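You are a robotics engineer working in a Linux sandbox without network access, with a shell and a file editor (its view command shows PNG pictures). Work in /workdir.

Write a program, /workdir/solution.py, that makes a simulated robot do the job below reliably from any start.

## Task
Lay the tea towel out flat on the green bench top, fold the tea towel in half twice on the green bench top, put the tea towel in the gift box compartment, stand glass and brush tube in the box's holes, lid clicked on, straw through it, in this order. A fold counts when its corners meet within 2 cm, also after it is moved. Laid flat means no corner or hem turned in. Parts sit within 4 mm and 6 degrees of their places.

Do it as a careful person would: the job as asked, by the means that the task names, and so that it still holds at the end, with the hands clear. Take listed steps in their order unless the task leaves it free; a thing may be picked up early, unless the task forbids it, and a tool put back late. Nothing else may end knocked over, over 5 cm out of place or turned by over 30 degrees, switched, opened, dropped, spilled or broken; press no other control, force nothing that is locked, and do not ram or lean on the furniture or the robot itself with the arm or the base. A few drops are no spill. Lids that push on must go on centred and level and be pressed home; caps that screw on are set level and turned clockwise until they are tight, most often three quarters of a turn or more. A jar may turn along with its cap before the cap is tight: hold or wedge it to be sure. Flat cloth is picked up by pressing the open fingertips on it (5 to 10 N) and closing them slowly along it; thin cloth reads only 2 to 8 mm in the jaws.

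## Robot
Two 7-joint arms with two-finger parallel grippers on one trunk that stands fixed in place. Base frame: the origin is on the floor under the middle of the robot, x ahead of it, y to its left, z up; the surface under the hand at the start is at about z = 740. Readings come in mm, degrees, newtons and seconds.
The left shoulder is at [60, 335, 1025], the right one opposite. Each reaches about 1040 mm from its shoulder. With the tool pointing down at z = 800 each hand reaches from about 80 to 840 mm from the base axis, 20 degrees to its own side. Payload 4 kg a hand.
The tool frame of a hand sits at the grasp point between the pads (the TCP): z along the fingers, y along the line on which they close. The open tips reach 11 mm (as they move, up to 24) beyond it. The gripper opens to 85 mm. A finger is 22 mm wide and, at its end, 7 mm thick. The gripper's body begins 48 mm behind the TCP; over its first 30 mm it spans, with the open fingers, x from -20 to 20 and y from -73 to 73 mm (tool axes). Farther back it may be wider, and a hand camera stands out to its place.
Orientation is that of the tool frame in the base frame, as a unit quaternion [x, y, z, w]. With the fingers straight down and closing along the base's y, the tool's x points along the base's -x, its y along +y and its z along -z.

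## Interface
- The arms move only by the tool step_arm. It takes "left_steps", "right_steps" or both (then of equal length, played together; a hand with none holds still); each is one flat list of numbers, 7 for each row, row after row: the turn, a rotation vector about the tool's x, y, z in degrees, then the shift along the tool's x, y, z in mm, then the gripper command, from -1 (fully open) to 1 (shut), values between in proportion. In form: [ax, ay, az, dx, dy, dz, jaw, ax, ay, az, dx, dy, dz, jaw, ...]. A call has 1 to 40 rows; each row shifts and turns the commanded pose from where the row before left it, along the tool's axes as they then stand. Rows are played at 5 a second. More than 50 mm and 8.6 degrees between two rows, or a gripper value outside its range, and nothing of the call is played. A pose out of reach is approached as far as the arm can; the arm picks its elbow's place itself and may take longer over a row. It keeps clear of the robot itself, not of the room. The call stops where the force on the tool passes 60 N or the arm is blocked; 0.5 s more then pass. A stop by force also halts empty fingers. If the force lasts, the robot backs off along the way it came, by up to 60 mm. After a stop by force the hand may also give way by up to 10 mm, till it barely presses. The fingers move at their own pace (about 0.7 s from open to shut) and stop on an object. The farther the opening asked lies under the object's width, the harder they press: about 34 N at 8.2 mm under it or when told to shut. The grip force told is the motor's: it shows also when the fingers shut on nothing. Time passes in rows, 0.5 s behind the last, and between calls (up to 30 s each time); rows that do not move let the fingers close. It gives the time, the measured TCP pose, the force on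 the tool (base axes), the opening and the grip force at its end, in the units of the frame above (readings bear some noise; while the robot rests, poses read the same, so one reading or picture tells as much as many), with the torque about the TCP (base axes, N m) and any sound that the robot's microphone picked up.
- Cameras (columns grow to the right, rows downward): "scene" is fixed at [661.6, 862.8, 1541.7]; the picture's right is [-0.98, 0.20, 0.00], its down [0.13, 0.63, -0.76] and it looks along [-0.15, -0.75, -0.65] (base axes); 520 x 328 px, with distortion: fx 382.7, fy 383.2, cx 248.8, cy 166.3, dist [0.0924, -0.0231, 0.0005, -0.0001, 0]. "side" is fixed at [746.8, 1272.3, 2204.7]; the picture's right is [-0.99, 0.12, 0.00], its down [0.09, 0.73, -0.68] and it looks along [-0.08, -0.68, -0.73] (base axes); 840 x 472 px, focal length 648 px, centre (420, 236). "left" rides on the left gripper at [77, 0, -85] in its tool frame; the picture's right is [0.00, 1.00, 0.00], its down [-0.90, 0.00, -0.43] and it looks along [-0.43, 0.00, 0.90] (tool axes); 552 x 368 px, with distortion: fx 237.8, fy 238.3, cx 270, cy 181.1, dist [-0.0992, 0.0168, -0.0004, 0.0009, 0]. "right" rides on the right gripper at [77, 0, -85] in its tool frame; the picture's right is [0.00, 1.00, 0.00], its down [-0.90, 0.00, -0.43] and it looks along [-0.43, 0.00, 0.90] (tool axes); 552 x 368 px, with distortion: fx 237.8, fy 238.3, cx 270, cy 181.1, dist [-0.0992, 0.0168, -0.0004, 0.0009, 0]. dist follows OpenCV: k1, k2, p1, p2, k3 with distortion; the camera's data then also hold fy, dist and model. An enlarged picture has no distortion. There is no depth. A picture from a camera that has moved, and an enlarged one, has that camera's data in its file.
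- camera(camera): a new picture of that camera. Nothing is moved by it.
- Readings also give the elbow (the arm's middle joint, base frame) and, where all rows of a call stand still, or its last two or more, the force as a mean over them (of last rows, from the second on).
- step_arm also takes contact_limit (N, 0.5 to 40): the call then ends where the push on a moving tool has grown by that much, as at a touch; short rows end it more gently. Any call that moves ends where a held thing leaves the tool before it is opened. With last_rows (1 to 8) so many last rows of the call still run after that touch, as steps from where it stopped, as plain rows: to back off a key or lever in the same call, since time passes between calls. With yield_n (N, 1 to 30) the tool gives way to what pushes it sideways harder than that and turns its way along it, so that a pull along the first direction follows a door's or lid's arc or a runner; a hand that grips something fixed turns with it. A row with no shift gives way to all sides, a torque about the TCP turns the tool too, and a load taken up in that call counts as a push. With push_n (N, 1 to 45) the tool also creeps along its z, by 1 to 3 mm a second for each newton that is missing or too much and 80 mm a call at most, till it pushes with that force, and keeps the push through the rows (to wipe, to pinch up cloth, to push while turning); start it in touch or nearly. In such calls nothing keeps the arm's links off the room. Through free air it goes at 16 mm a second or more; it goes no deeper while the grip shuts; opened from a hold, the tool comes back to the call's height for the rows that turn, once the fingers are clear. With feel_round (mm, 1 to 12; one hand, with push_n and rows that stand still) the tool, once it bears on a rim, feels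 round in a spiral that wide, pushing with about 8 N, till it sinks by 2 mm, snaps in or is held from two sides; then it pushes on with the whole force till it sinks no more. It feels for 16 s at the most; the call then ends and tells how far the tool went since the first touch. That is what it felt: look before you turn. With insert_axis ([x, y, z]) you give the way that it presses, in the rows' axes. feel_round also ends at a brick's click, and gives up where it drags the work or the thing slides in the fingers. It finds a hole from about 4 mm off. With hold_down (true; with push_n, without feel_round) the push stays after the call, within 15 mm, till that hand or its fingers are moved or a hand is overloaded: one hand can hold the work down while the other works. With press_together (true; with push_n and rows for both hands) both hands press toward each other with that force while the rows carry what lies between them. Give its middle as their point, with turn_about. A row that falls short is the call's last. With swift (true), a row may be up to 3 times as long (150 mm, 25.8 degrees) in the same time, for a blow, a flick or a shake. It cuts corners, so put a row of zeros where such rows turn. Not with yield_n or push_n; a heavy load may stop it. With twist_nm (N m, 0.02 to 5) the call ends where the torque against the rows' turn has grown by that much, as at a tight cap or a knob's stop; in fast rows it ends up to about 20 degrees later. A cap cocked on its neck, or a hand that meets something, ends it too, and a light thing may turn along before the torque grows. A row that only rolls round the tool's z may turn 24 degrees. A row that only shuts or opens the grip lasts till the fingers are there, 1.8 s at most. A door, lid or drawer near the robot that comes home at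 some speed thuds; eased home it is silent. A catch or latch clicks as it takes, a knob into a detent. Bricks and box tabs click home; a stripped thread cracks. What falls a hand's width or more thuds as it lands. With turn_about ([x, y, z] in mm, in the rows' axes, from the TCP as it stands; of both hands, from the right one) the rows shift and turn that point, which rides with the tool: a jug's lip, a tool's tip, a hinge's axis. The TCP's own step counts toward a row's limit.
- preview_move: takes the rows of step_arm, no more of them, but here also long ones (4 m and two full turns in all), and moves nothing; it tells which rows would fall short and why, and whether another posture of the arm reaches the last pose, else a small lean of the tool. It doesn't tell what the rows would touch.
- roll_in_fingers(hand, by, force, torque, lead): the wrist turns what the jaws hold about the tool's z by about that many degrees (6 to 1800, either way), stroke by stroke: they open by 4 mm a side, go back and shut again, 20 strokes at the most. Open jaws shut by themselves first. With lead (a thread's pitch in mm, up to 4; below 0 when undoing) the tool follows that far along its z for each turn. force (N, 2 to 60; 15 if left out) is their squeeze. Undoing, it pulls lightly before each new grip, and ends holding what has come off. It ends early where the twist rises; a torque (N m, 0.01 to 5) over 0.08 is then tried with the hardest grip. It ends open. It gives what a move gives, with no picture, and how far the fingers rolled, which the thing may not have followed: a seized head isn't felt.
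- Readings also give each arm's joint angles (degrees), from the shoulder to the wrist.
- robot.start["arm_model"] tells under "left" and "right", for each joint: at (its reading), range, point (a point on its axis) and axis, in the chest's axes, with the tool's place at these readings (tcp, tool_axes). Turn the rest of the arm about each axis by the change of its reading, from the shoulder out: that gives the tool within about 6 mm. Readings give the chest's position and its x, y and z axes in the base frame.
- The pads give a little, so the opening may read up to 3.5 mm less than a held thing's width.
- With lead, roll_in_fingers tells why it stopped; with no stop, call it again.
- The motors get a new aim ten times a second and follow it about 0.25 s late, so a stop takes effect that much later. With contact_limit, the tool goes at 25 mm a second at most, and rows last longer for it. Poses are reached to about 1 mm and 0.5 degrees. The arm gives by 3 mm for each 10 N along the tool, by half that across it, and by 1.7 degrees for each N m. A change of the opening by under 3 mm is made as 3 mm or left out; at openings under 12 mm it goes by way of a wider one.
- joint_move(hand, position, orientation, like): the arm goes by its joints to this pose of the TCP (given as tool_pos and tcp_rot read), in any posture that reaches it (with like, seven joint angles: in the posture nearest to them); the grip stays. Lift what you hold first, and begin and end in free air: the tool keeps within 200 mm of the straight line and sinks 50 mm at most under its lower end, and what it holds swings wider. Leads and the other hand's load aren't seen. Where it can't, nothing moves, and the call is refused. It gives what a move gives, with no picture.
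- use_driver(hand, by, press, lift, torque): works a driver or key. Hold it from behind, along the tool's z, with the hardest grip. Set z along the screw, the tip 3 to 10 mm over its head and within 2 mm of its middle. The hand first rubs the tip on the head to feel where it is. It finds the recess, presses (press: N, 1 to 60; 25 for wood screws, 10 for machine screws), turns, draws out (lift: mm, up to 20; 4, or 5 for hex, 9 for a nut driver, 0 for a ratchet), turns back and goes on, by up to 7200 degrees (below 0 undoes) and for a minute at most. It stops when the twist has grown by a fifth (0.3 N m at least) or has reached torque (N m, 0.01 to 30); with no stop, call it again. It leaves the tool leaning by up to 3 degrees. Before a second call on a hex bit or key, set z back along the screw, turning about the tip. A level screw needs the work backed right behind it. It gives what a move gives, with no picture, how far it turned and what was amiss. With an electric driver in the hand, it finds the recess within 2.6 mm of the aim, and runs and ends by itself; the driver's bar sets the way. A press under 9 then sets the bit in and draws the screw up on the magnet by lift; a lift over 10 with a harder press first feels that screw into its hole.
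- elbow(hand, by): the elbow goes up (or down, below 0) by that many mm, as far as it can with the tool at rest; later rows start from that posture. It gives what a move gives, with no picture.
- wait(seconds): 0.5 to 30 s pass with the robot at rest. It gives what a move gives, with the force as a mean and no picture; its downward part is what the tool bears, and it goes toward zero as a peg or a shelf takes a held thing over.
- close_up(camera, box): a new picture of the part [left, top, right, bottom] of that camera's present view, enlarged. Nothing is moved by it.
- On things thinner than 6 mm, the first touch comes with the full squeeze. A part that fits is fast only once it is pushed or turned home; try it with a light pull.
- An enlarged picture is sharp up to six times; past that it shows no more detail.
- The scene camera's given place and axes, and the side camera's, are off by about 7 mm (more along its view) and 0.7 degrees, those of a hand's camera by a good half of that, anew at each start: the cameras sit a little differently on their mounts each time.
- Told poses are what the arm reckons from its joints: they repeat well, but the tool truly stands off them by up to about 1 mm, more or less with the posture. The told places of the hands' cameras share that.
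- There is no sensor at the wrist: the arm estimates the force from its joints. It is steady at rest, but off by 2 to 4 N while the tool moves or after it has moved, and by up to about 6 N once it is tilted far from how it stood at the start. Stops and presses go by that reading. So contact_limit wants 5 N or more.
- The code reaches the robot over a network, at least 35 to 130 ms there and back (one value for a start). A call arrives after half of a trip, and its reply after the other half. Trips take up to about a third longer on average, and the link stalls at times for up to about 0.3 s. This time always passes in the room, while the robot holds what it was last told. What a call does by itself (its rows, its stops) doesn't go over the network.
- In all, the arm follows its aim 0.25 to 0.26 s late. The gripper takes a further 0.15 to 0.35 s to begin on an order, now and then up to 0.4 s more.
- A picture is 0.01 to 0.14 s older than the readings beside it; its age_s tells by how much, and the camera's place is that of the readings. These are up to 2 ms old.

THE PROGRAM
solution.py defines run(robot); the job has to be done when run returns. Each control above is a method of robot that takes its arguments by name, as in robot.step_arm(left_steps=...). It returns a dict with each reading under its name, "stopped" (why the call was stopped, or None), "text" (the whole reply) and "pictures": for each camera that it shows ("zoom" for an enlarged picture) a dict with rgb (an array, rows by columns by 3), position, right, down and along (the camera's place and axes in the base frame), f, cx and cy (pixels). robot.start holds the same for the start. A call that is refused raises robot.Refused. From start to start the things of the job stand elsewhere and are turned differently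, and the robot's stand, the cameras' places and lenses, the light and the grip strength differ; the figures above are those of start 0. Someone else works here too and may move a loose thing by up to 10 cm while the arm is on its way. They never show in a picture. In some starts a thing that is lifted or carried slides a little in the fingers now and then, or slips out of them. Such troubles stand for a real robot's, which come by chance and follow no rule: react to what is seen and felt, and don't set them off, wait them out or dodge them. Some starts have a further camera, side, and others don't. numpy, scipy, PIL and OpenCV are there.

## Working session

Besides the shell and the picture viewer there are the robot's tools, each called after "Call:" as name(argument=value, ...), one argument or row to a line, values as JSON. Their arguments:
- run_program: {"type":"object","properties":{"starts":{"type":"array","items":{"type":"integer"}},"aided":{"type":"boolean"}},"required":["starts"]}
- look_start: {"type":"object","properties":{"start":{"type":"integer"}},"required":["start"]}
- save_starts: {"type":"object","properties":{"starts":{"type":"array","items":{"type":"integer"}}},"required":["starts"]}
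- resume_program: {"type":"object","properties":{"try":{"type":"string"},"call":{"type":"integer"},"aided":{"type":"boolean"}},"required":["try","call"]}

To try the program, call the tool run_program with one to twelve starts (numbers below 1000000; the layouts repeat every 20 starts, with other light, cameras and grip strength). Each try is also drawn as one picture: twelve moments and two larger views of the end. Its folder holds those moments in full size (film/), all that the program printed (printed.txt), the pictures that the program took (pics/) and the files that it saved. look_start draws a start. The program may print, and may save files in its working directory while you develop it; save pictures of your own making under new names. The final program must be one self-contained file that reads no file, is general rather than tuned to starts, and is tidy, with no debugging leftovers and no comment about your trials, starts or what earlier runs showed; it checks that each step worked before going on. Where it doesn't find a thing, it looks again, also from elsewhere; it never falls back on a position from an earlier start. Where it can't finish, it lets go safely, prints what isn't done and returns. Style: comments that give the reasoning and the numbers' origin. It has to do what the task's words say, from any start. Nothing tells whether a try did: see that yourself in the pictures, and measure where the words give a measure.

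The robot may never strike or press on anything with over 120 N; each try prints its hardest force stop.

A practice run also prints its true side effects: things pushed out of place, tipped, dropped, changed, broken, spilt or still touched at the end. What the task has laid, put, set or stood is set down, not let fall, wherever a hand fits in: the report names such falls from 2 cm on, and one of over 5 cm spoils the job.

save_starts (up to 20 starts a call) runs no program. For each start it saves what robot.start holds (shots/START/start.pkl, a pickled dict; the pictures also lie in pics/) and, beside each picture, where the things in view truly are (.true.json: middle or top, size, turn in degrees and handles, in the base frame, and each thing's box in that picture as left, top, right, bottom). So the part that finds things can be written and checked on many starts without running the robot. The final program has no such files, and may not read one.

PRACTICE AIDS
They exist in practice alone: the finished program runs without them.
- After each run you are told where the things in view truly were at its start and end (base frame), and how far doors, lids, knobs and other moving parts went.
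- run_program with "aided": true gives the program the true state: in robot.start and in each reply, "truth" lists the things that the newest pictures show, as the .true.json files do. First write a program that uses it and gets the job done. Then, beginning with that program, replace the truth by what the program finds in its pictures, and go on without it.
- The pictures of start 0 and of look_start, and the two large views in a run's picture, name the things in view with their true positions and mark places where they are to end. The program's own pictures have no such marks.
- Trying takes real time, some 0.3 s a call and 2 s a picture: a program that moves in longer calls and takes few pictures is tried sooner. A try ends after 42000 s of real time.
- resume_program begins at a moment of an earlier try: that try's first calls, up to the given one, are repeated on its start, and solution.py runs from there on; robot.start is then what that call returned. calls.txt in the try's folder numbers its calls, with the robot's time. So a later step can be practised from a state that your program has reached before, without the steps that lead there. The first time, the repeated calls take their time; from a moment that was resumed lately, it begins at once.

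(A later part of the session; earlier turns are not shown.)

```bash
cd /workdir; cat f/h_rigid.py; for k in 604 612; do sed -n '/^TOWEL DONE/,$p' runs/039_start$k/log.txt | cut -c1-220; done
```

```text
# ---------------------------------------------------------------- glass, tube, lid and straw
# The left hand takes every part leaned by CAMERA_TILT. That adds 130 mm to its reach, and its camera
# looks straight down on the part in the jaws and on the place ahead. In the tray the fingers point
# from the lid's end to the tube's, which keeps the hand's body off the tall straw. The parts are
# round, so the hand may turn about the vertical on the way.

# top: the feature on its top; tall and wide: its size; home: its usual place along the tray. The
# jaws come with the opening gap and take it depth below its top, ahead mm beyond the TCP. Its foot
# is carried at the height travels, enters the feature place and comes to rest at the height rests.
Part = namedtuple('Part', 'top tall wide home gap depth ahead travels place rests')
GLASS_STANDING = GLASS._replace(z=FLOOR + 112)
LID_ON = LID._replace(z=GLASS_STANDING.z + 9)
GLASS_PART = Part(GLASS, 112, 56, -18, 80, 30, 0, 820, BIG_HOLE, FLOOR)  # taken under its shoulder
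TUBE_PART = Part(TUBE, 112, 21, 108, 42, 16, 0, 915, SMALL_HOLE, FLOOR)  # travels over the straw
LID_PART = Part(LID, 17, 55, -100, 68, 6, 15.5, 885, GLASS_STANDING, GLASS_STANDING.z - 8)  # by the pads' ends
STRAW_PART = Part(STRAW, 155, 8, 52, 30, 7, 0, 893, LID_ON, FLOOR + 5)  # little of it stands out of the lid


def leaned(point, way, opening=KEEP):
    return np.array([*point, 180 + heading(way), *(CAMERA_TILT * way), opening])


def way_at(xy):
    """The way for the fingers to point at a place in the box: to the right as in the tray, which keeps the
    wrist from folding over the shoulder, and only as far outward as the reach at the straw's height asks."""
    outward = heading(xy - SHOULDER['left'][:2])
    for angle in np.linspace(min(outward, -80), outward, 20):
        if length([*xy, 1045] - WRIST_BACK * finger_axis(CAMERA_TILT * toward(angle)) - SHOULDER['left']) < 660:
            break
    return toward(angle)


def gripped(arms, part):
    return abs(arms.opening('left') - part.wide + 1) < 3.5  # the pads give a little


def look_down(arms, eyes, thing, near, way):
    """Looks at a feature from close above; if it is not there, searches as far round as it may have been moved."""
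    low = max(thing.z + 165, 1030)
    for height, reach in ((low, 45), (1130, 150), (low, 45), (1200, 220), (low, 45)):
        aim = view_aim(near - 12 * way, height, 180 + heading(way), opening=KEEP)
        arms.move(left=[arms.shifted('left', dz=max(0, 940 - arms.aim['left'][2])), np.r_[aim[:2], max(aim[2], 940), aim[3:]], aim])
        CFG['tag'] = 'down'  #DBG
        sight = find_round(eyes.close(near, thing.z, reach + thing.radius), thing, near, reach)
        if sight and height == low:
            return sight
        near = sight.xy if sight else near
    raise Failed(thing.name + ' was not found')


def pick(arms, eyes, part, near, way):
    """Takes a part with the fingers pointing along way and lifts it straight out. Gives the aim it was taken at."""
    for _ in range(4):
        near = look_down(arms, eyes, part.top, near, way).xy
        grip = leaned([*near, part.top.z - part.depth] - part.ahead * finger_axis(CAMERA_TILT * way), way, part.gap)
        over = grip + [0, 0, part.depth + 32, 0, 0, 0, 0]
        arms.move(left=over, speed=30)
        CFG['tag'] = 'over'  #DBG
        sight = find_round(eyes.close(near, part.top.z, 20 + part.top.radius), part.top, near, 4, share=0.45)
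        log('pick', part.top.name, near, sight and np.r_[sight.xy - near, sight.z], [t['centre'][:2] for n, t in eyes.fresh.items() if n.split()[-1] == part.top.name.split()[-1]])  #DBG
        if not sight or length(sight.xy - near) > 3:
            continue  # moved since the look
        if not arms.move(left=grip, speed=8, contact_limit=10, may_stop=True):
            arms.move(left=arms.shifted('left', opening=0), rest=2)
            log('  grip', arms.opening('left'), arms.state['left_grasp_force'], arms.force('left'), [int(q) for q in arms.state['left_joint angles']])  #DBG
            if gripped(arms, part):
                lift = part.travels - (part.top.z - part.tall)
                arms.move(left=[arms.shifted('left', dz=30), arms.shifted('left', dz=lift)], speed=[12, 35])
                if gripped(arms, part):
                    return grip
                log('  SLIPPED in lift')  #DBG
        arms.move(left=[arms.shifted('left', opening=part.gap), raised('left', over, arms.aim['left'][2])], speed=20)
    raise Failed(part.top.name + ' could not be gripped')


def foot_in_hand(arms, eyes, part):
    """Where the middle of the held part's foot is, from the TCP."""
    if not gripped(arms, part):
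        raise Failed(part.top.name + ' slipped out of the fingers')
    tcp = arms.position('left')
    top = tcp + part.ahead * finger_axis(arms.aim['left'][4:6]) + [0, 0, part.depth]
    CFG['tag'] = 'hand'  #DBG
    if part is STRAW_PART: eyes.close(top[:2], top[2], 40); log('  straw', [(np.array(t['centre']) - top + [0, 0, part.tall / 2], t['tilt']) for n, t in eyes.fresh.items() if n.split()[-1] == 'straw'])  #DBG
    if part is not STRAW_PART:  # its dark bore does not show between the dark fingers
        picture = eyes.close(top[:2], top[2], 22 + part.top.radius)
        for z in top[2] - np.array([0, 5, 10, 16]):
            sight = find_round(picture, part.top, top[:2], 12, z, share=0.4)
            if sight:
                true_z = z if part is TUBE_PART else sight.z  # the cap is too small to tell its distance
                seen = np.array([*picture.place(picture.pixel(sight.xy, z), true_z), true_z])
                log('  in hand', seen - top, 'w', arms.opening('left'), [(np.round(np.array(t['centre']) - top + [0, 0, part.tall / 2], 1).tolist(), t['tilt']) for n, t in eyes.fresh.items() if n.split()[-1] == part.top.name.split()[-1]])  #DBG
                # This look is good to 3 mm and the grip to 1 mm: so it counts only if the part has slid.
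                top = seen if length(seen - top) > 4 else top
                break
        else: log('  in hand: not seen')  #DBG
    return top - [0, 0, part.tall] - tcp


def lower(arms, z, foot):
    """Lowers the held part until it touches or its foot is at height z; gives the foot's height."""
    arms.move(left=arms.shifted('left', dz=z - foot[2] - arms.aim['left'][2]), speed=5, contact_limit=8, may_stop=True)
    log('  lowered', arms.position('left') + foot, 'to', z, arms.force('left'))  #DBG
    return arms.position('left')[2] + foot[2]


def set_in(arms, eyes, part, near):
    """Carries the held part to its place, lowers it in until it rests and lets go. Gives the place."""
    place = part.place
    for attempt in range(3):
        way = way_at(near)
        height = part.travels + part.tall - part.depth
        for search in (25, 150):
            # From this far back the held part does not hide the place.
            arms.move(left=leaned([*(near - (42 + place.radius) * way), height], way), speed=35)
            CFG['tag'] = 'place'  #DBG
            sight = find_round(eyes.close(near, place.z, search + place.radius), place, near, search)
            if sight:
                break
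            height += 50
        if not sight:
            raise Failed(place.name + ' was not found')
        log('set', part.top.name, sight.xy, 'moved', sight.xy - near, 'z', sight.z, [int(q) for q in arms.state['left_joint angles']])  #DBG
        moved, near = length(sight.xy - near), sight.xy
        if moved > 25:
            continue  # look at it squarely first
        foot = foot_in_hand(arms, eyes, part)
        at = lambda z: leaned([*near, z] - foot, way)
        arms.move(left=[at(part.travels), at(place.z + 20)], speed=30)
        foot = foot_in_hand(arms, eyes, part)
        arms.move(left=at(place.z + 16), speed=10)
        entered = (place.z + part.rests) / 2
        if lower(arms, part.rests - 4, foot) > entered:
            down = arms.rotation('left').inv().apply([0, 0, -1]).tolist()
            arms.move(left=arms.shifted('left'), rest=2, push_n=10, feel_round=4 + 3 * attempt, insert_axis=down, may_stop=True)
            log('  felt', arms.position('left') + foot - [*near, 0], arms.force('left'))  #DBG
            if lower(arms, part.rests - 4, foot) > entered:
                arms.move(left=arms.shifted('left', dz=part.travels - place.z), speed=20)
                continue
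        arms.move(left=[arms.shifted('left', opening=part.gap), arms.shifted('left', dz=part.depth + 45)], speed=15)
        return near
    raise Failed(part.top.name + ' did not go into its place')


def put_back(arms, part, grip):
    """Returns the held part to where it was taken with this aim."""
    high = part.travels + part.tall - part.depth + 20
    at = lambda z: np.r_[grip[:2], z, grip[3:6], KEEP]
    arms.move(left=[arms.lifted('left', high), at(high), at(grip[2] + 40)], speed=30)
    arms.move(left=at(grip[2]), speed=5, contact_limit=8, may_stop=True)
    arms.move(left=[arms.shifted('left', opening=part.gap), arms.shifted('left', dz=120)], speed=20)


def check_standing(arms, eyes, part, place):
    """Looks whether a part stands at its place, and gives where it is seen."""
    top = part.top._replace(z=part.rests + part.tall)
    if part is STRAW_PART:
        # Seen from aside, the straw's grey top stands against the orange lid, clear of the bore.
        arms.move(left=view_aim(place - 50 * way_at(place), top.z + 175, 180 + heading(way_at(place))))
        CFG['tag'] = 'straw'  #DBG
        orange = is_orange(eyes.close(place, top.z, 40).colour(square(place, 2, 0.5), top.z)).mean()
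        log('CHECK straw', orange, [(t['centre'], t['tilt']) for n, t in eyes.fresh.items() if n.split()[-1] == 'straw'])  #DBG
        if orange > 0.7:
            raise Failed('the straw does not stand in the lid')
        return place
    sight = look_down(arms, eyes, top, place, way_at(place))
    log('CHECK', part.top.name, sight.xy - place, sight.z, [(t['centre'], t['tilt']) for n, t in eyes.fresh.items() if n.split()[-1] == part.top.name.split()[-1]])  #DBG
    if length(sight.xy - place) > 8 or (part is not TUBE_PART and sight.z > top.z + 8):
        raise Failed(top.name + ' does not stand in its place')
    return sight.xy


def stand(arms, eyes, part, tray, near):
    """Takes a part from the tray to its place near a point, and gives where it stands."""
    lies = tray.centre + part.home * tray.axis
    for _ in range(3):
        grip = pick(arms, eyes, part, lies, tray.axis)
        arms.lost_at = lies = grip[:2]
        try:
            place = set_in(arms, eyes, part, near)
        except Failed as error:
            log('  SET FAILED', error, arms.lost_at)  #DBG
            trouble = error
            if gripped(arms, part):
                put_back(arms, part, grip)
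                continue
            # It has slipped out: either into its place, or it is taken again where it fell.
            arms.move(left=[arms.shifted('left', dz=60), arms.shifted('left', dz=60, opening=part.gap)])
            lies, place = arms.lost_at, near
            if length(lies - near) > 25:
                continue
        return check_standing(arms, eyes, part, place)
    raise trouble


def snapped(arms):
    return 'snap' in arms.heard or 'click' in arms.heard


def press_lid(arms, xy):
    """Presses the lid with both fingertips, one on each side of its bore, until it clicks."""
    way = unit(xy - SHOULDER['left'][:2])
    lean = lean_to_reach('left', np.array([*xy, LID_ON.z + 50]), reach=650)
    # If the hand leans, the tips' lowest edges go on the lid's diameter, so that it is pressed level.
    sine = np.sin(np.radians(length(lean)))
    edge = tip_length(26) * finger_axis(lean) - (10 * np.array([*way, sine]) if sine > 0.02 else 0)
    at = lambda z: [*([*xy, z] - edge), 180 + heading(way), *lean, 26]
    arms.move(left=[at(LID_ON.z + 45), at(LID_ON.z + 14)], speed=25)
    arms.move(left=at(LID_ON.z - 5), speed=3, contact_limit=6, may_stop=True)
    log('  touch', arms.position('left') + edge - [*xy, 0], arms.force('left'), lean)  #DBG
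    down = arms.rotation('left').inv().apply([0, 0, -1]).tolist()
    for force in (15, 25, 35, 45):
        arms.move(left=arms.shifted('left'), rest=8, push_n=force, insert_axis=down, may_stop=True)
        log('  press', force, arms.position('left') + edge - [*xy, 0], arms.force('left'))  #DBG
        if snapped(arms):
            break
    arms.move(left=at(LID_ON.z + 50), speed=20)


def click_lid_on(arms, eyes, tray, glass):
    """Gives the lid's place. It is pressed home even if it has clicked as it was set on."""
    arms.heard = ''
    lid = stand(arms, eyes, LID_PART, tray, glass)
    for _ in range(3):
        press_lid(arms, lid)
        lid = check_standing(arms, eyes, LID_PART, lid)
        log('LID', snapped(arms), eyes.fresh.get('dark gift lid', {}).get('foot_top_z'))  #DBG
        if snapped(arms):
            return lid
    raise Failed('the lid did not click on')


TOWEL DONE 444.6 real 4309
survey box [652.1, -2.3] -70.5 tray [364.5, -63.8] -91.0 true [[653.0, -5.0, -71.0], [366.0, -65.0, -91.0]]
pick the glass [366.7, -45.5] [-0.1, 0.9, 858.2] [[366.0, -47.0]]
  grip 56.2 20.9 [1.1, -1.9, 2.9] [12, 39, -37, 114, 12, 15, 39]
set the glass [515.5, 102.5] moved [1.3, -0.1] z 767.8 [-30, 37, -51, 105, 7, 39, 62]
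  in hand [0.7, 0.4, 2.4] w 56.2 [([0.1, -1.1, 0.1], 0)]
  in hand [0.7, 0.2, 2.5] w 56.2 [([0.8, -1.3, 0.3], 0)]
  lowered [515.0, 102.6, 743.7] to 740.0 [0.8, -0.1, 1.4]
CHECK the glass [0.6, 0.0] 856.6 [([515.0, 101.0, 800.0], 0)]
pick the brush tube [364.2, -171.4] [-0.0, 0.3, 859.5] [[364.0, -173.0]]
  grip 20.9 20.8 [1.3, -0.2, 2.5] [29, 44, -33, 97, 16, 24, 27]
set the brush tube [591.1, 129.4] moved [2.1, 0.3] z 762.9 [-24, 35, -46, 79, 2, 63, 65]
  in hand [0.5, 0.4, 0.0] w 20.9 [([0.0, -1.5, 0.3], 0)]
  in hand [1.0, -0.4, 0.0] w 20.5 [([0.1, -1.6, -0.4], 0)]
  lowered [591.1, 129.6, 767.3] to 740.0 [-0.7, -1.7, 2.3]
  TEXT the left tool went since the first touch: [0.8, 0.0, -0.2]
  felt [0.7, 1.4, 743.7] [-0.3, 0.8, 8.8]
  lowered [591.7, 130.6, 743.7] to 740.0 [-1.7, 1.2, 14.5]
CHECK the brush tube [1.7, 0.7] 857.2 [([592.0, 129.0, 800.0], 0)]
pick the lid [368.5, 36.9] [-0.1, 0.3, 763.4] [[368.0, 35.0]]
  grip 54.7 21.2 [0.3, -1.7, 2.1] [1, 45, -34, 124, 7, 4, 58]
set the lid [517.2, 103.4] moved [1.2, 0.8] z 857.1 [-26, 36, -46, 105, 3, 37, 66]
  in hand [1.2, 0.3, 2.5] w 54.7 [([-0.1, -1.2, 1.4], 1)]
  in hand [0.6, 0.5, 2.3] w 54.7 [([-0.2, -0.5, 0.6], 1)]
  lowered [517.4, 103.1, 847.3] to 844.0 [-2.6, -0.5, 7.1]
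CHECK the lid [0.3, 0.4] 866.4 [([517.0, 102.0, 857.0], 0)]
  TEXT heard: snap
  touch [0.5, -0.4, 864.9] [0.1, -2.1, 3.2] [0.0, 0.0]
  press 15 [0.9, -0.6, 864.7] [1.8, -2.6, 14.0]
CHECK the lid [0.5, -0.4] 866.3 [([517.0, 102.0, 857.0], 0)]
LID True [848.0, 865.0]
pick the straw [365.5, -115.1] [-0.1, 0.9, 911.6] [[365.0, -116.0]]
  grip 7.9 21.1 [-0.2, 0.5, 3.1] [21, 35, -35, 102, 6, 28, 37]
set the straw [518.6, 103.8] moved [0.6, 0.5] z 866.4 [-25, 22, -40, 91, -11, 61, 72]
  straw [(array([ 0. , -1.5, -0.2]), 0)]
  straw [(array([ 0.3, -0.8,  0.4]), 0)]
  lowered [520.1, 103.8, 864.8] to 745.0 [0.7, -2.0, 2.3]
  TEXT the left tool went since the first touch: [0.0, 0.6, -0.9]
  felt [0.4, 0.3, 863.7] [-0.1, -3.5, 9.2]
  lowered [519.8, 103.9, 863.7] to 745.0 [1.3, -1.2, 2.7]
set the straw [518.2, 103.8] moved [-0.4, 0.1] z 865.9 [-24, 22, -39, 90, -10, 62, 72]
  straw [(array([-0.4, -0.5,  0.8]), 1)]
  straw [(array([-0.2,  0.2,  1.4]), 1)]
  lowered [519.3, 104.6, 863.6] to 745.0 [-0.4, 0.4, 3.2]
  TEXT the left tool went since the first touch: [-4.0, -4.1, -0.8]
  felt [-3.0, -3.9, 862.7] [2.2, -0.7, 7.9]
  lowered [515.5, 99.3, 861.9] to 745.0 [0.7, -0.6, 1.1]
set the straw [518.4, 104.5] moved [0.2, 0.7] z 865.9 [-24, 22, -39, 91, -11, 62, 72]
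  straw [(array([-0.6,  1.6,  4.9]), 4)]
  straw [(array([-0.3,  2.8,  5. ]), 4)]
  lowered [519.3, 105.1, 860.3] to 745.0 [0.6, -2.0, 3.3]
  TEXT the left tool went since the first touch: [-5.7, 1.6, 0.0]
  felt [-4.8, 1.7, 860.2] [1.9, -2.0, 9.7]
  lowered [515.2, 105.5, 859.7] to 745.0 [-0.4, 1.0, 2.0]
  SET FAILED the straw did not go into its place [365.5, -115.1]
pick the straw [367.6, -109.2] None [[399.0, -142.0]]
pick the straw [368.7, -106.4] None [[399.0, -142.0]]
pick the straw [368.3, -105.5] None [[399.0, -142.0]]
pick the straw [368.8, -104.7] None [[399.0, -142.0]]
LOST Traceback (most recent call last):
  File "solution.py", line 1595, in run
    stand(arms, eyes, STRAW_PART, tray, lid)
    ~~~~~^^^^^^^^^^^^^^^^^^^^^^^^^^^^^^^^^^^
  File "solution.py", line 1498, in stand
    grip = pick(arms, eyes, part, lies, tray.axis)
  File "solution.py", line 1395, in pick
    raise Failed(part.top.name + ' could not be gripped')
<run_path>.Failed: the straw could not be gripped

TOWEL DONE 307.7 real 3022
survey box [567.4, -44.6] -72.5 tray [296.1, -90.8] -87.9 true [[568.0, -44.0, -72.0], [297.0, -91.0, -88.0]]
pick the glass [296.7, -74.0] [0.1, 0.5, 857.7] [[297.0, -73.0]]
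  grip 56.0 22.5 [1.0, 1.9, -0.6] [26, 35, -32, 121, 23, 7, 14]
set the glass [433.1, 64.7] moved [0.1, -0.4] z 766.8 [-33, 34, -62, 118, 16, 30, 46]
  in hand [0.7, 0.8, 2.0] w 56.0 [([-0.1, 1.8, 0.3], 1)]
  in hand [-0.3, 1.0, 1.5] w 56.0 [([-0.6, 2.2, 0.3], 0)]
  lowered [432.3, 65.5, 744.0] to 740.0 [1.5, 1.6, 0.8]
CHECK the glass [-0.7, 1.5] 856.4 [([432.0, 67.0, 800.0], 0)]
pick the brush tube [301.8, -199.8] [0.1, 0.5, 856.5] [[302.0, -199.0]]
  grip 20.4 23.2 [1.8, 1.0, -0.3] [39, 42, -31, 100, 26, 19, 5]
set the brush tube [509.9, 89.7] moved [0.7, 0.6] z 763.0 [-31, 30, -59, 95, 5, 54, 56]
  in hand [0.5, -0.6, 0.0] w 20.4 [([0.3, 3.6, -0.8], 4)]
  in hand [0.5, 0.4, 0.0] w 20.4 [([-0.1, 4.6, 0.2], 4)]
  lowered [509.3, 89.9, 770.1] to 740.0 [-0.1, 1.4, 2.2]
  TEXT the left tool went since the first touch: [1.6, -3.4, -3.8]
  felt [1.8, -3.6, 766.1] [4.1, 1.7, 6.5]
  lowered [506.8, 86.7, 754.6] to 740.0 [-0.5, 2.5, 0.7]
CHECK the brush tube [-6.0, 11.7] 855.4 [([504.0, 102.0, 800.0], 0)]
LOST Traceback (most recent call last):
  File "solution.py", line 1591, in run
    stand(arms, eyes, TUBE_PART, tray, box.small)
    ~~~~~^^^^^^^^^^^^^^^^^^^^^^^^^^^^^^^^^^^^^^^^
  File "solution.py", line 1513, in stand
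    return check_standing(arms, eyes, part, place)
  File "solution.py", line 1490, in check_standing
    raise Failed(top.name + ' does not stand in its place')
<run_path>.Failed: the brush tube does not stand in its place
```

```bash
cd /workdir; python3 dev/mont.py v/a.png 6 300 $(for d in runs/039_start*; do ls $d/s*_f2corner.png | tail -1; done) ; python3 dev/mont.py v/b.png 6 300 $(for d in runs/039_start*; do ls $d/s*_boxcorner.png | tail -1; done); cat dev/mont.py
```

```text
import sys, cv2, numpy as np, os
def mont(files, out, cols=3, w=552):
    ims=[]
    for f in files:
        im=cv2.imread(f) if isinstance(f,str) else f
        if im is None: continue
        im=cv2.resize(im,(w,int(im.shape[0]*w/im.shape[1])),interpolation=cv2.INTER_AREA if im.shape[1]>w else cv2.INTER_CUBIC)
        if isinstance(f,str): cv2.putText(im,os.path.basename(f)[:-4],(4,16),0,0.5,(0,255,255),1)
        ims.append(im)
    rows=[]
    for r in range(0,len(ims),cols):
        R=ims[r:r+cols]; h=max(i.shape[0] for i in R)
        R=[np.pad(i,((0,h-i.shape[0]),(0,0),(0,0))) for i in R]+[np.zeros((h,w,3),np.uint8)]*(cols-len(R))
        rows.append(np.hstack(R))
    cv2.imwrite(out,np.vstack(rows))
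if __name__=='__main__':
    mont(sys.argv[4:],sys.argv[1],int(sys.argv[2]),int(sys.argv[3]))
```

View /workdir/v/a.png

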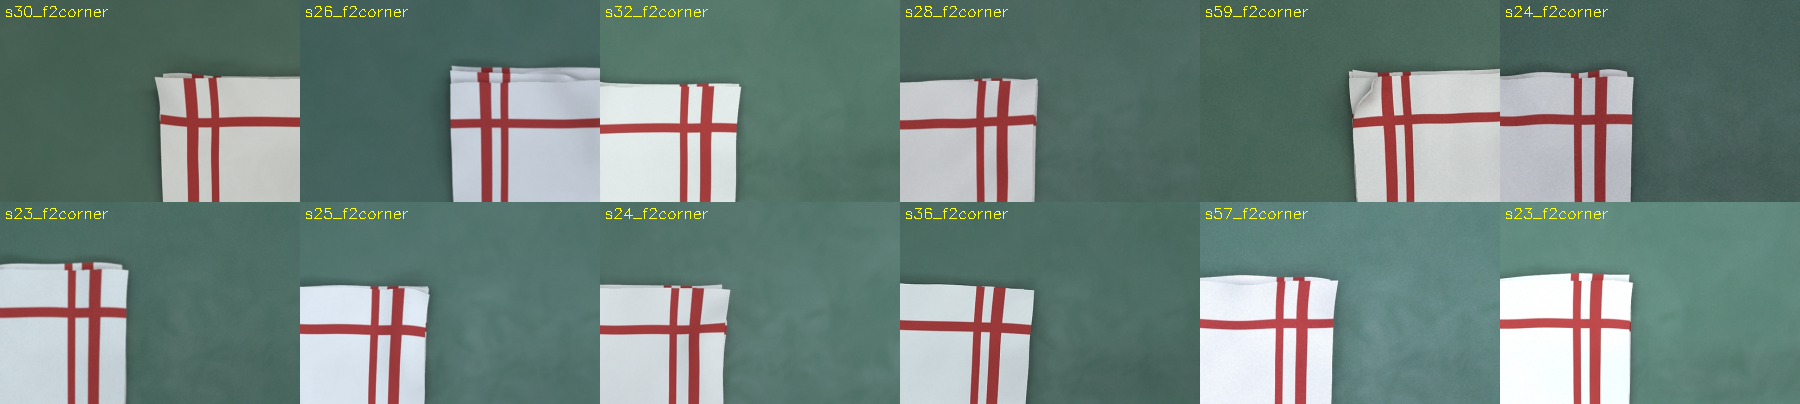

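View /workdir/v/b.png

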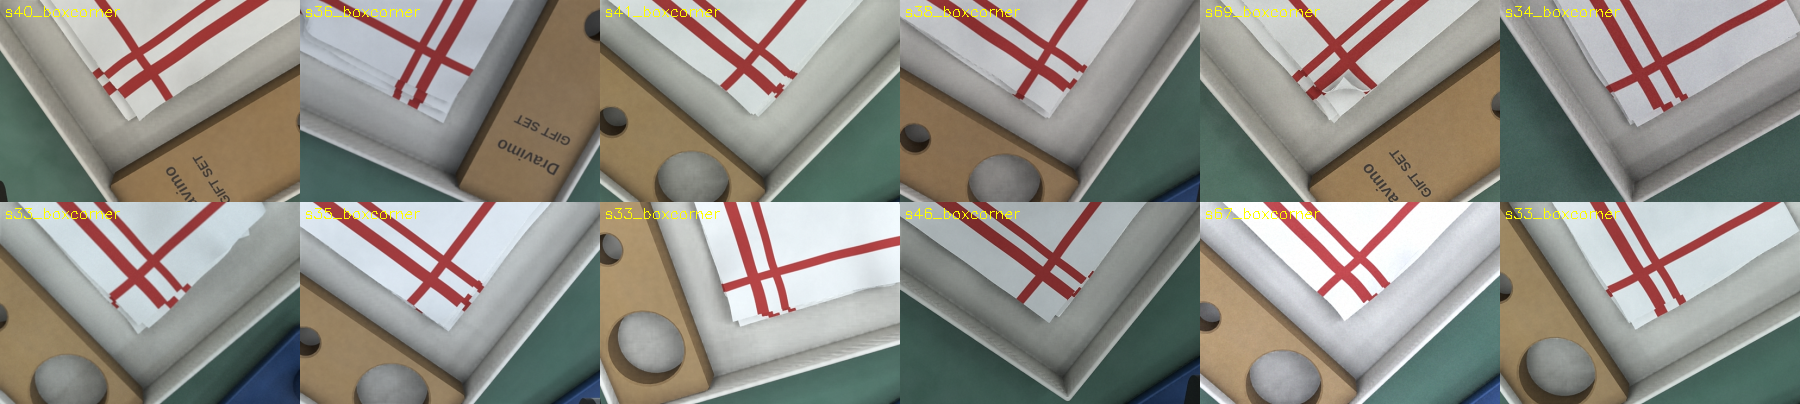

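```bash
cd /workdir; for k in 613 602 608 617; do echo == $k; awk '/^STATE/{s=$0} /^FOLD1/{print s} /^FOLD1/,/^FOLD2/' runs/039_start$k/log.txt | grep -E '^(STATE|FOLD|     true|  far|     over|  CLAMP|  end)' | cut -c1-190 | sed 's/, /,/g' | head -14; done; for d in runs/039_start*; do awk '/^STATE/{s=$0} /^FOLD1/{print s}' $d/log.txt | sed 's/, /,/g'; grep -B8 '^FOLD1' $d/log.txt | grep 'PINCH right' | sed 's/, /,/g'; done
```

```text
== 613
STATE 1.0 patches [463,553,463,396] sides [298,435,293,430] skew -13 z [1,4,18,1] at [68.0,-41.0]
FOLD1 448 153 [443,126,446,149] patches [573,645] [[1.0,5.0,-4.0],[9.0,-11.0,15.0]]
     true [[726,532,746],[721,533,741],[299,597,746],[312,602,761]] open 0.49 top 763.0 sides [7,426,20,420] diag 431 415
  end [[298.0,596.0],[348.0,738.0]] along -14.6
     true [[678,532,745],[673,533,741],[242,566,746],[253,574,761]] open 0.51 top 763.0 sides [6,432,20,427] diag 437 422
  end [[239.0,566.0],[254.0,714.0]] along -4.6
     true [[640,558,745],[635,559,741],[206,567,732],[212,575,759]] open 0.51 top 763.0 sides [6,429,28,428] diag 434 423
  end [[202.0,572.0],[214.0,712.0]] along -1.8
  CLAMP 2.3 [2.9,1.7,-4.7] [-129,63,-23,126,-59,34,85]
  far [455.0,567.0] 455.0 goal [433.0,629.0] [[454,567,745],[450,568,741],[332,570,863],[345,587,851]]
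     over 46 [432.8,629.1,755.6] [[454,567,746],[450,568,741],[448,563,761],[436,580,744]] [-23,74,8,43,12,103,-63]
     true [[454,567,745],[450,568,741],[449,562,749],[433,581,744]] open 0.27 top 772.0 sides [5,10,25,25] diag 8 21
FOLD2 219 151 patch 549 side -1 ['max',25,'xy',25,[[8,-2,5],[4,-2,1],[2,-8,9],[-14,12,4]]]
== 602
STATE 1.0 patches [603,490,438,479] sides [296,432,287,433] skew -11 z [9,2,1,1] at [30.0,-27.0]
FOLD1 445 155 [437,123,444,147] patches [483,589] [[1.0,5.0,-3.0],[3.0,-12.0,1.0]]
     true [[718,713,744],[707,708,744],[289,669,743],[294,668,741]] open 0.51 top 762.0 sides [12,419,5,426] diag 431 414
  end [[296.0,542.0],[288.0,668.0]] along 6.2
     true [[692,700,743],[680,696,744],[251,703,743],[256,702,741]] open 0.51 top 763.0 sides [12,429,5,436] diag 441 424
  end [[246.0,577.0],[250.0,702.0]] along 0.0
     true [[647,702,743],[635,699,744],[206,703,738],[211,703,737]] open 0.52 top 762.0 sides [12,429,5,436] diag 441 424
  end [[200.0,577.0],[209.0,702.0]] along 0.0
  CLAMP 2.4 [0.0,-5.6,3.5] [-141,71,-40,125,-31,22,57]
  far [454.0,704.0] 452.5 goal [430.5,642.0] [[456,705,744],[444,701,744],[329,703,866],[316,703,860]]
     over 46 [430.5,642.2,755.8] [[461,705,743],[451,702,744],[453,704,757],[440,704,763]] [-28,75,-3,41,22,105,-66]
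     true [[461,705,742],[451,703,743],[454,704,751],[444,704,756]] open 0.26 top 765.0 sides [10,8,11,22] diag 11 14
FOLD2 216 153 patch 825 side 1 ['max',22,'xy',17,[[8,1,2],[-2,-1,3],[2,0,11],[-8,0,16]]]
== 608
STATE 1.0 patches [517,400,429,553] sides [289,437,292,436] skew 4 z [22,10,1,1] at [22.0,-23.0]
FOLD1 444 156 [429,146,443,147] patches [438,526] [[2.0,-3.0,-12.0],[2.0,1.0,1.0]]
     true [[593,771,745],[594,766,746],[296,673,752],[294,671,741]] open 0.44 top 790.0 sides [5,312,11,315] diag 312 314
  end [[311.0,529.0],[290.0,674.0]] along 6.3
     true [[624,761,746],[623,757,747],[250,711,752],[247,711,741]] open 0.48 top 778.0 sides [4,375,11,380] diag 377 378
  end [[246.0,568.0],[244.0,714.0]] along 0.7
     true [[629,733,747],[628,729,747],[204,708,746],[221,705,723]] open 0.51 top 758.0 sides [4,424,28,409] diag 425 408
  end [[218.0,566.0],[201.0,710.0]] along 2.0
  CLAMP 2.3 [-0.9,0.6,-3.3] [-132,65,-29,123,-51,32,75]
  far [452.0,722.0] 452.0 goal [430.0,660.0] [[452,720,747],[451,716,748],[310,709,869],[286,673,853]]
     over 45 [430.5,659.4,755.5] [[452,720,747],[452,716,748],[446,719,757],[413,698,777]] [-26,75,7,40,14,103,-60]
     true [[452,720,746],[453,717,747],[446,720,748],[431,700,773]] open 0.26 top 773.0 sides [3,7,35,39] diag 6 38
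FOLD2 216 151 patch 675 side 1 ['max',40,'xy',29,[[6,6,6],[8,3,7],[0,6,8],[-14,-14,33]]]
== 617
STATE 1.0 patches [526,479,488,544] sides [294,434,294,436] skew 11 z [3,7,1,1] at [17.0,39.0]
FOLD1 445 153 [435,147,441,146] patches [553,524] [[-4.0,-3.0,-1.0],[2.0,8.0,4.0]]
     true [[725,527,743],[718,530,748],[294,561,742],[297,558,741]] open 0.51 top 749.0 sides [9,425,4,429] diag 432 421
  end [[292.0,562.0],[306.0,708.0]] along -4.1
     true [[681,553,743],[673,555,748],[244,568,742],[247,564,741]] open 0.53 top 751.0 sides [9,429,5,434] diag 437 426
  end [[243.0,568.0],[246.0,714.0]] along -1.9
     true [[642,568,743],[634,571,748],[206,568,732],[208,564,732]] open 0.52 top 750.0 sides [9,428,4,434] diag 436 426
  end [[212.0,566.0],[210.0,710.0]] along 0.0
  CLAMP 2.8 [-0.4,2.9,1.1] [-101,60,14,128,-76,67,102]
  far [465.0,576.0] 463.5 goal [441.5,638.0] [[465,573,744],[450,572,749],[319,578,866],[197,589,712]]
     over 45 [440.7,639.4,756.2] [[465,572,744],[450,571,749],[462,591,761],[292,550,741]] [-14,79,44,41,-16,105,-47]
     true [[465,572,744],[450,571,749],[467,588,747],[294,551,741]] open 0.28 top 787.0 sides [15,24,177,172] diag 16 157
FOLD2 241 186 patch 0 side -1 ['max',177,'xy',177,[[46,2,4],[31,0,9],[48,18,7],[-125,-20,1]]]
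STATE 1.0 patches [382,540,573,504] sides [291,438,296,432] skew -16 z [1,3,16,10] at [88.0,-58.0]
STATE 1.0 patches [409,535,519,470] sides [292,435,296,439] skew 14 z [8,11,1,1] at [31.0,46.0]
  PINCH right OK [470.9,257.2] yaw -95 W 46 lean [0.3,0.6] F 5.3 w 2.8
STATE 1.0 patches [603,490,438,479] sides [296,432,287,433] skew -11 z [9,2,1,1] at [30.0,-27.0]
  PINCH right OK [495.2,329.7] yaw -85 W 46 lean [-1.1,18.2] F 5.0 w 2.0
STATE 1.0 patches [450,578,580,472] sides [295,439,298,429] skew 2 z [12,2,5,1] at [5.0,-1.0]
  PINCH right OK [515.5,297.7] yaw -88 W 46 lean [-0.3,14.9] F 3.8 w 2.9
STATE 1.0 patches [481,558,549,443] sides [297,434,294,435] skew -12 z [1,2,8,2] at [13.0,20.0]
  PINCH right OK [481.2,335.3] yaw -84 W 46 lean [-2.4,17.6] F 7.3 w 2.3
STATE 1.0 patches [517,400,429,553] sides [289,437,292,436] skew 4 z [22,10,1,1] at [22.0,-23.0]
  PINCH right OK [494.6,242.4] yaw -84 W 46 lean [0.1,0.6] F 4.2 w 2.7
STATE 1.0 patches [414,524,524,459] sides [289,427,295,433] skew 9 z [1,1,1,1] at [53.0,27.0]
  PINCH right OK [512.9,305.8] yaw -89 W 46 lean [0.1,16.0] F 4.3 w 2.9
STATE 1.0 patches [450,504,546,472] sides [293,427,294,433] skew 13 z [1,1,1,1] at [25.0,25.0]
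  PINCH right OK [470.6,241.4] yaw -94 W 46 lean [-0.2,-0.1] F 4.4 w 2.3
STATE 1.0 patches [468,526,474,357] sides [297,433,290,433] skew -8 z [1,2,2,11] at [50.0,77.0]
  PINCH right OK [487.5,331.2] yaw -94 W 46 lean [0.9,15.3] F 6.8 w 2.4
STATE 1.0 patches [463,553,463,396] sides [298,435,293,430] skew -13 z [1,4,18,1] at [68.0,-41.0]
  PINCH right OK [551.8,271.8] yaw -79 W 46 lean [-3.0,18.1] F 1.5 w 2.3
STATE 1.0 patches [558,427,447,391] sides [296,436,293,439] skew -9 z [9,3,4,16] at [16.0,15.0]
  PINCH right OK [490.7,295.4] yaw -82 W 46 lean [-1.6,11.1] F 4.9 w 2.9
STATE 1.0 patches [526,479,488,544] sides [294,434,294,436] skew 11 z [3,7,1,1] at [17.0,39.0]
STATE 1.0 patches [382,540,573,504] sides [291,438,296,432] skew -16 z [1,3,16,10] at [88.0,-58.0]
  PINCH right OK [452.6,287.1] yaw -96 W 46 lean [0.6,3.5] F 4.5 w 2.8
  PINCH right OK [564.9,193.4] yaw -80 W 46 lean [-0.7,3.6] F 5.4 w 2.3
STATE 1.0 patches [522,465,441,549] sides [294,432,296,432] skew 15 z [1,1,1,1] at [46.0,36.0]
  PINCH right OK [493.1,357.6] yaw -93 W 46 lean [1.1,21.2] F 3.8 w 2.3
```

```bash
cd /workdir; python3 dev/mont.py v/a.png 4 450 $(for d in runs/039_start*; do ls $d/s*_f2over.png | tail -1; done) ; for d in runs/039_start*; do grep -E '^(  far|     over|FOLD2)' $d/log.txt | tail -3 | cut -c1-140 | sed 's/, /,/g; s/\]\] \[.*/]]/' | tr '\n' ' ' | sed 's/FOLD2.*side/side/'; echo; done
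```

```text
  far [449.0,708.5] 450.5 goal [428.5,646.5] [[450,708,743],[447,709,742],[320,712,865],[337,698,851]]      over 46 [428.0,646.3,755.0] [[450,707,742],[447,709,741],[440,711,766],[439,702,747]] side 1 ['max',23,'xy',12,[[6,0,2],[3,2,1],[-3,2,23],[-5,-4,5]]] 
  far [454.0,704.0] 452.5 goal [430.5,642.0] [[456,705,744],[444,701,744],[329,703,866],[316,703,860]]      over 46 [430.5,642.2,755.8] [[461,705,743],[451,702,744],[453,704,757],[440,704,763]] side 1 ['max',22,'xy',17,[[8,1,2],[-2,-1,3],[2,0,11],[-8,0,16]]] 
  far [504.5,568.5] 504.5 goal [482.5,630.5] [[504,569,746],[505,569,741],[373,565,866],[384,569,863]]      over 36 [483.2,630.4,755.7] [[504,569,746],[505,569,741],[496,566,764],[501,568,759]] side -1 ['max',10,'xy',5,[[0,1,4],[2,1,1],[-2,-2,10],[0,-1,6]]] 
  far [454.5,562.5] 454.5 goal [432.5,624.5] [[453,561,745],[450,560,743],[323,569,871],[348,587,858]]      over 46 [432.4,624.3,755.6] [[454,561,745],[450,560,743],[451,564,764],[452,569,752]] side -1 ['max',10,'xy',7,[[1,-2,4],[-2,-2,2],[0,0,11],[1,4,5]]] 
  far [452.0,722.0] 452.0 goal [430.0,660.0] [[452,720,747],[451,716,748],[310,709,869],[286,673,853]]      over 45 [430.5,659.4,755.5] [[452,720,747],[452,716,748],[446,719,757],[413,698,777]] side 1 ['max',40,'xy',29,[[6,6,6],[8,3,7],[0,6,8],[-14,-14,33]]] 
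  far [452.5,571.5] 452.5 goal [430.5,633.5] [[328,570,867],[327,569,865],[451,572,746],[445,572,746]]      over 46 [431.6,634.5,755.1] [[454,575,759],[452,573,759],[453,572,745],[446,572,745]] side -1 ['max',15,'xy',15,[[6,3,5],[2,-2,8],[0,-1,3],[-8,-1,4]]] 
  far [447.0,576.0] 448.5 goal [426.5,638.0] [[332,574,868],[328,572,865],[450,576,741],[442,579,743]]      over 46 [427.3,637.9,755.3] [[452,581,757],[447,577,759],[450,576,741],[443,579,743]] side -1 ['max',12,'xy',12,[[6,3,4],[0,-1,8],[0,-2,1],[-6,1,3]]] 
  far [452.5,571.5] 454.0 goal [432.0,633.5] [[328,571,861],[325,573,858],[455,572,741],[453,573,743]]      over 46 [432.2,633.2,756.2] [[448,573,755],[443,575,755],[455,572,741],[453,573,744]] side -1 ['max',19,'xy',11,[[0,1,13],[-6,1,16],[4,-1,1],[2,0,3]]] 
  far [455.0,567.0] 455.0 goal [433.0,629.0] [[454,567,745],[450,568,741],[332,570,863],[345,587,851]]      over 46 [432.8,629.1,755.6] [[454,567,746],[450,568,741],[448,563,761],[436,580,744]] side -1 ['max',25,'xy',25,[[8,-2,5],[4,-2,1],[2,-8,9],[-14,12,4]]] 
  far [452.5,561.0] 452.5 goal [430.5,623.0] [[316,566,869],[327,568,862],[450,563,748],[450,564,741]]      over 46 [430.7,622.8,756.4] [[444,557,767],[445,560,756],[450,563,749],[450,564,741]] side -1 ['max',14,'xy',8,[[-2,-4,12],[-2,-2,3],[2,2,3],[2,4,1]]] 
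  far [450.0,567.0] 450.0 goal [428.0,629.0] [[448,568,749],[443,571,746],[317,567,870],[345,584,858]]      over 46 [427.9,629.6,755.3] [[448,569,749],[444,571,746],[439,567,774],[450,572,750]] side -1 ['max',15,'xy',8,[[1,0,2],[-4,1,1],[0,-2,15],[4,2,3]]] 
  far [456.5,571.5] 456.5 goal [434.5,633.5] [[454,572,745],[446,573,745],[331,568,870],[327,571,865]]      over 46 [435.5,632.9,755.9] [[454,572,745],[446,573,745],[460,574,759],[453,575,758]] side -1 ['max',16,'xy',16,[[0,0,3],[-8,0,4],[8,1,3],[1,0,10]]] 
```

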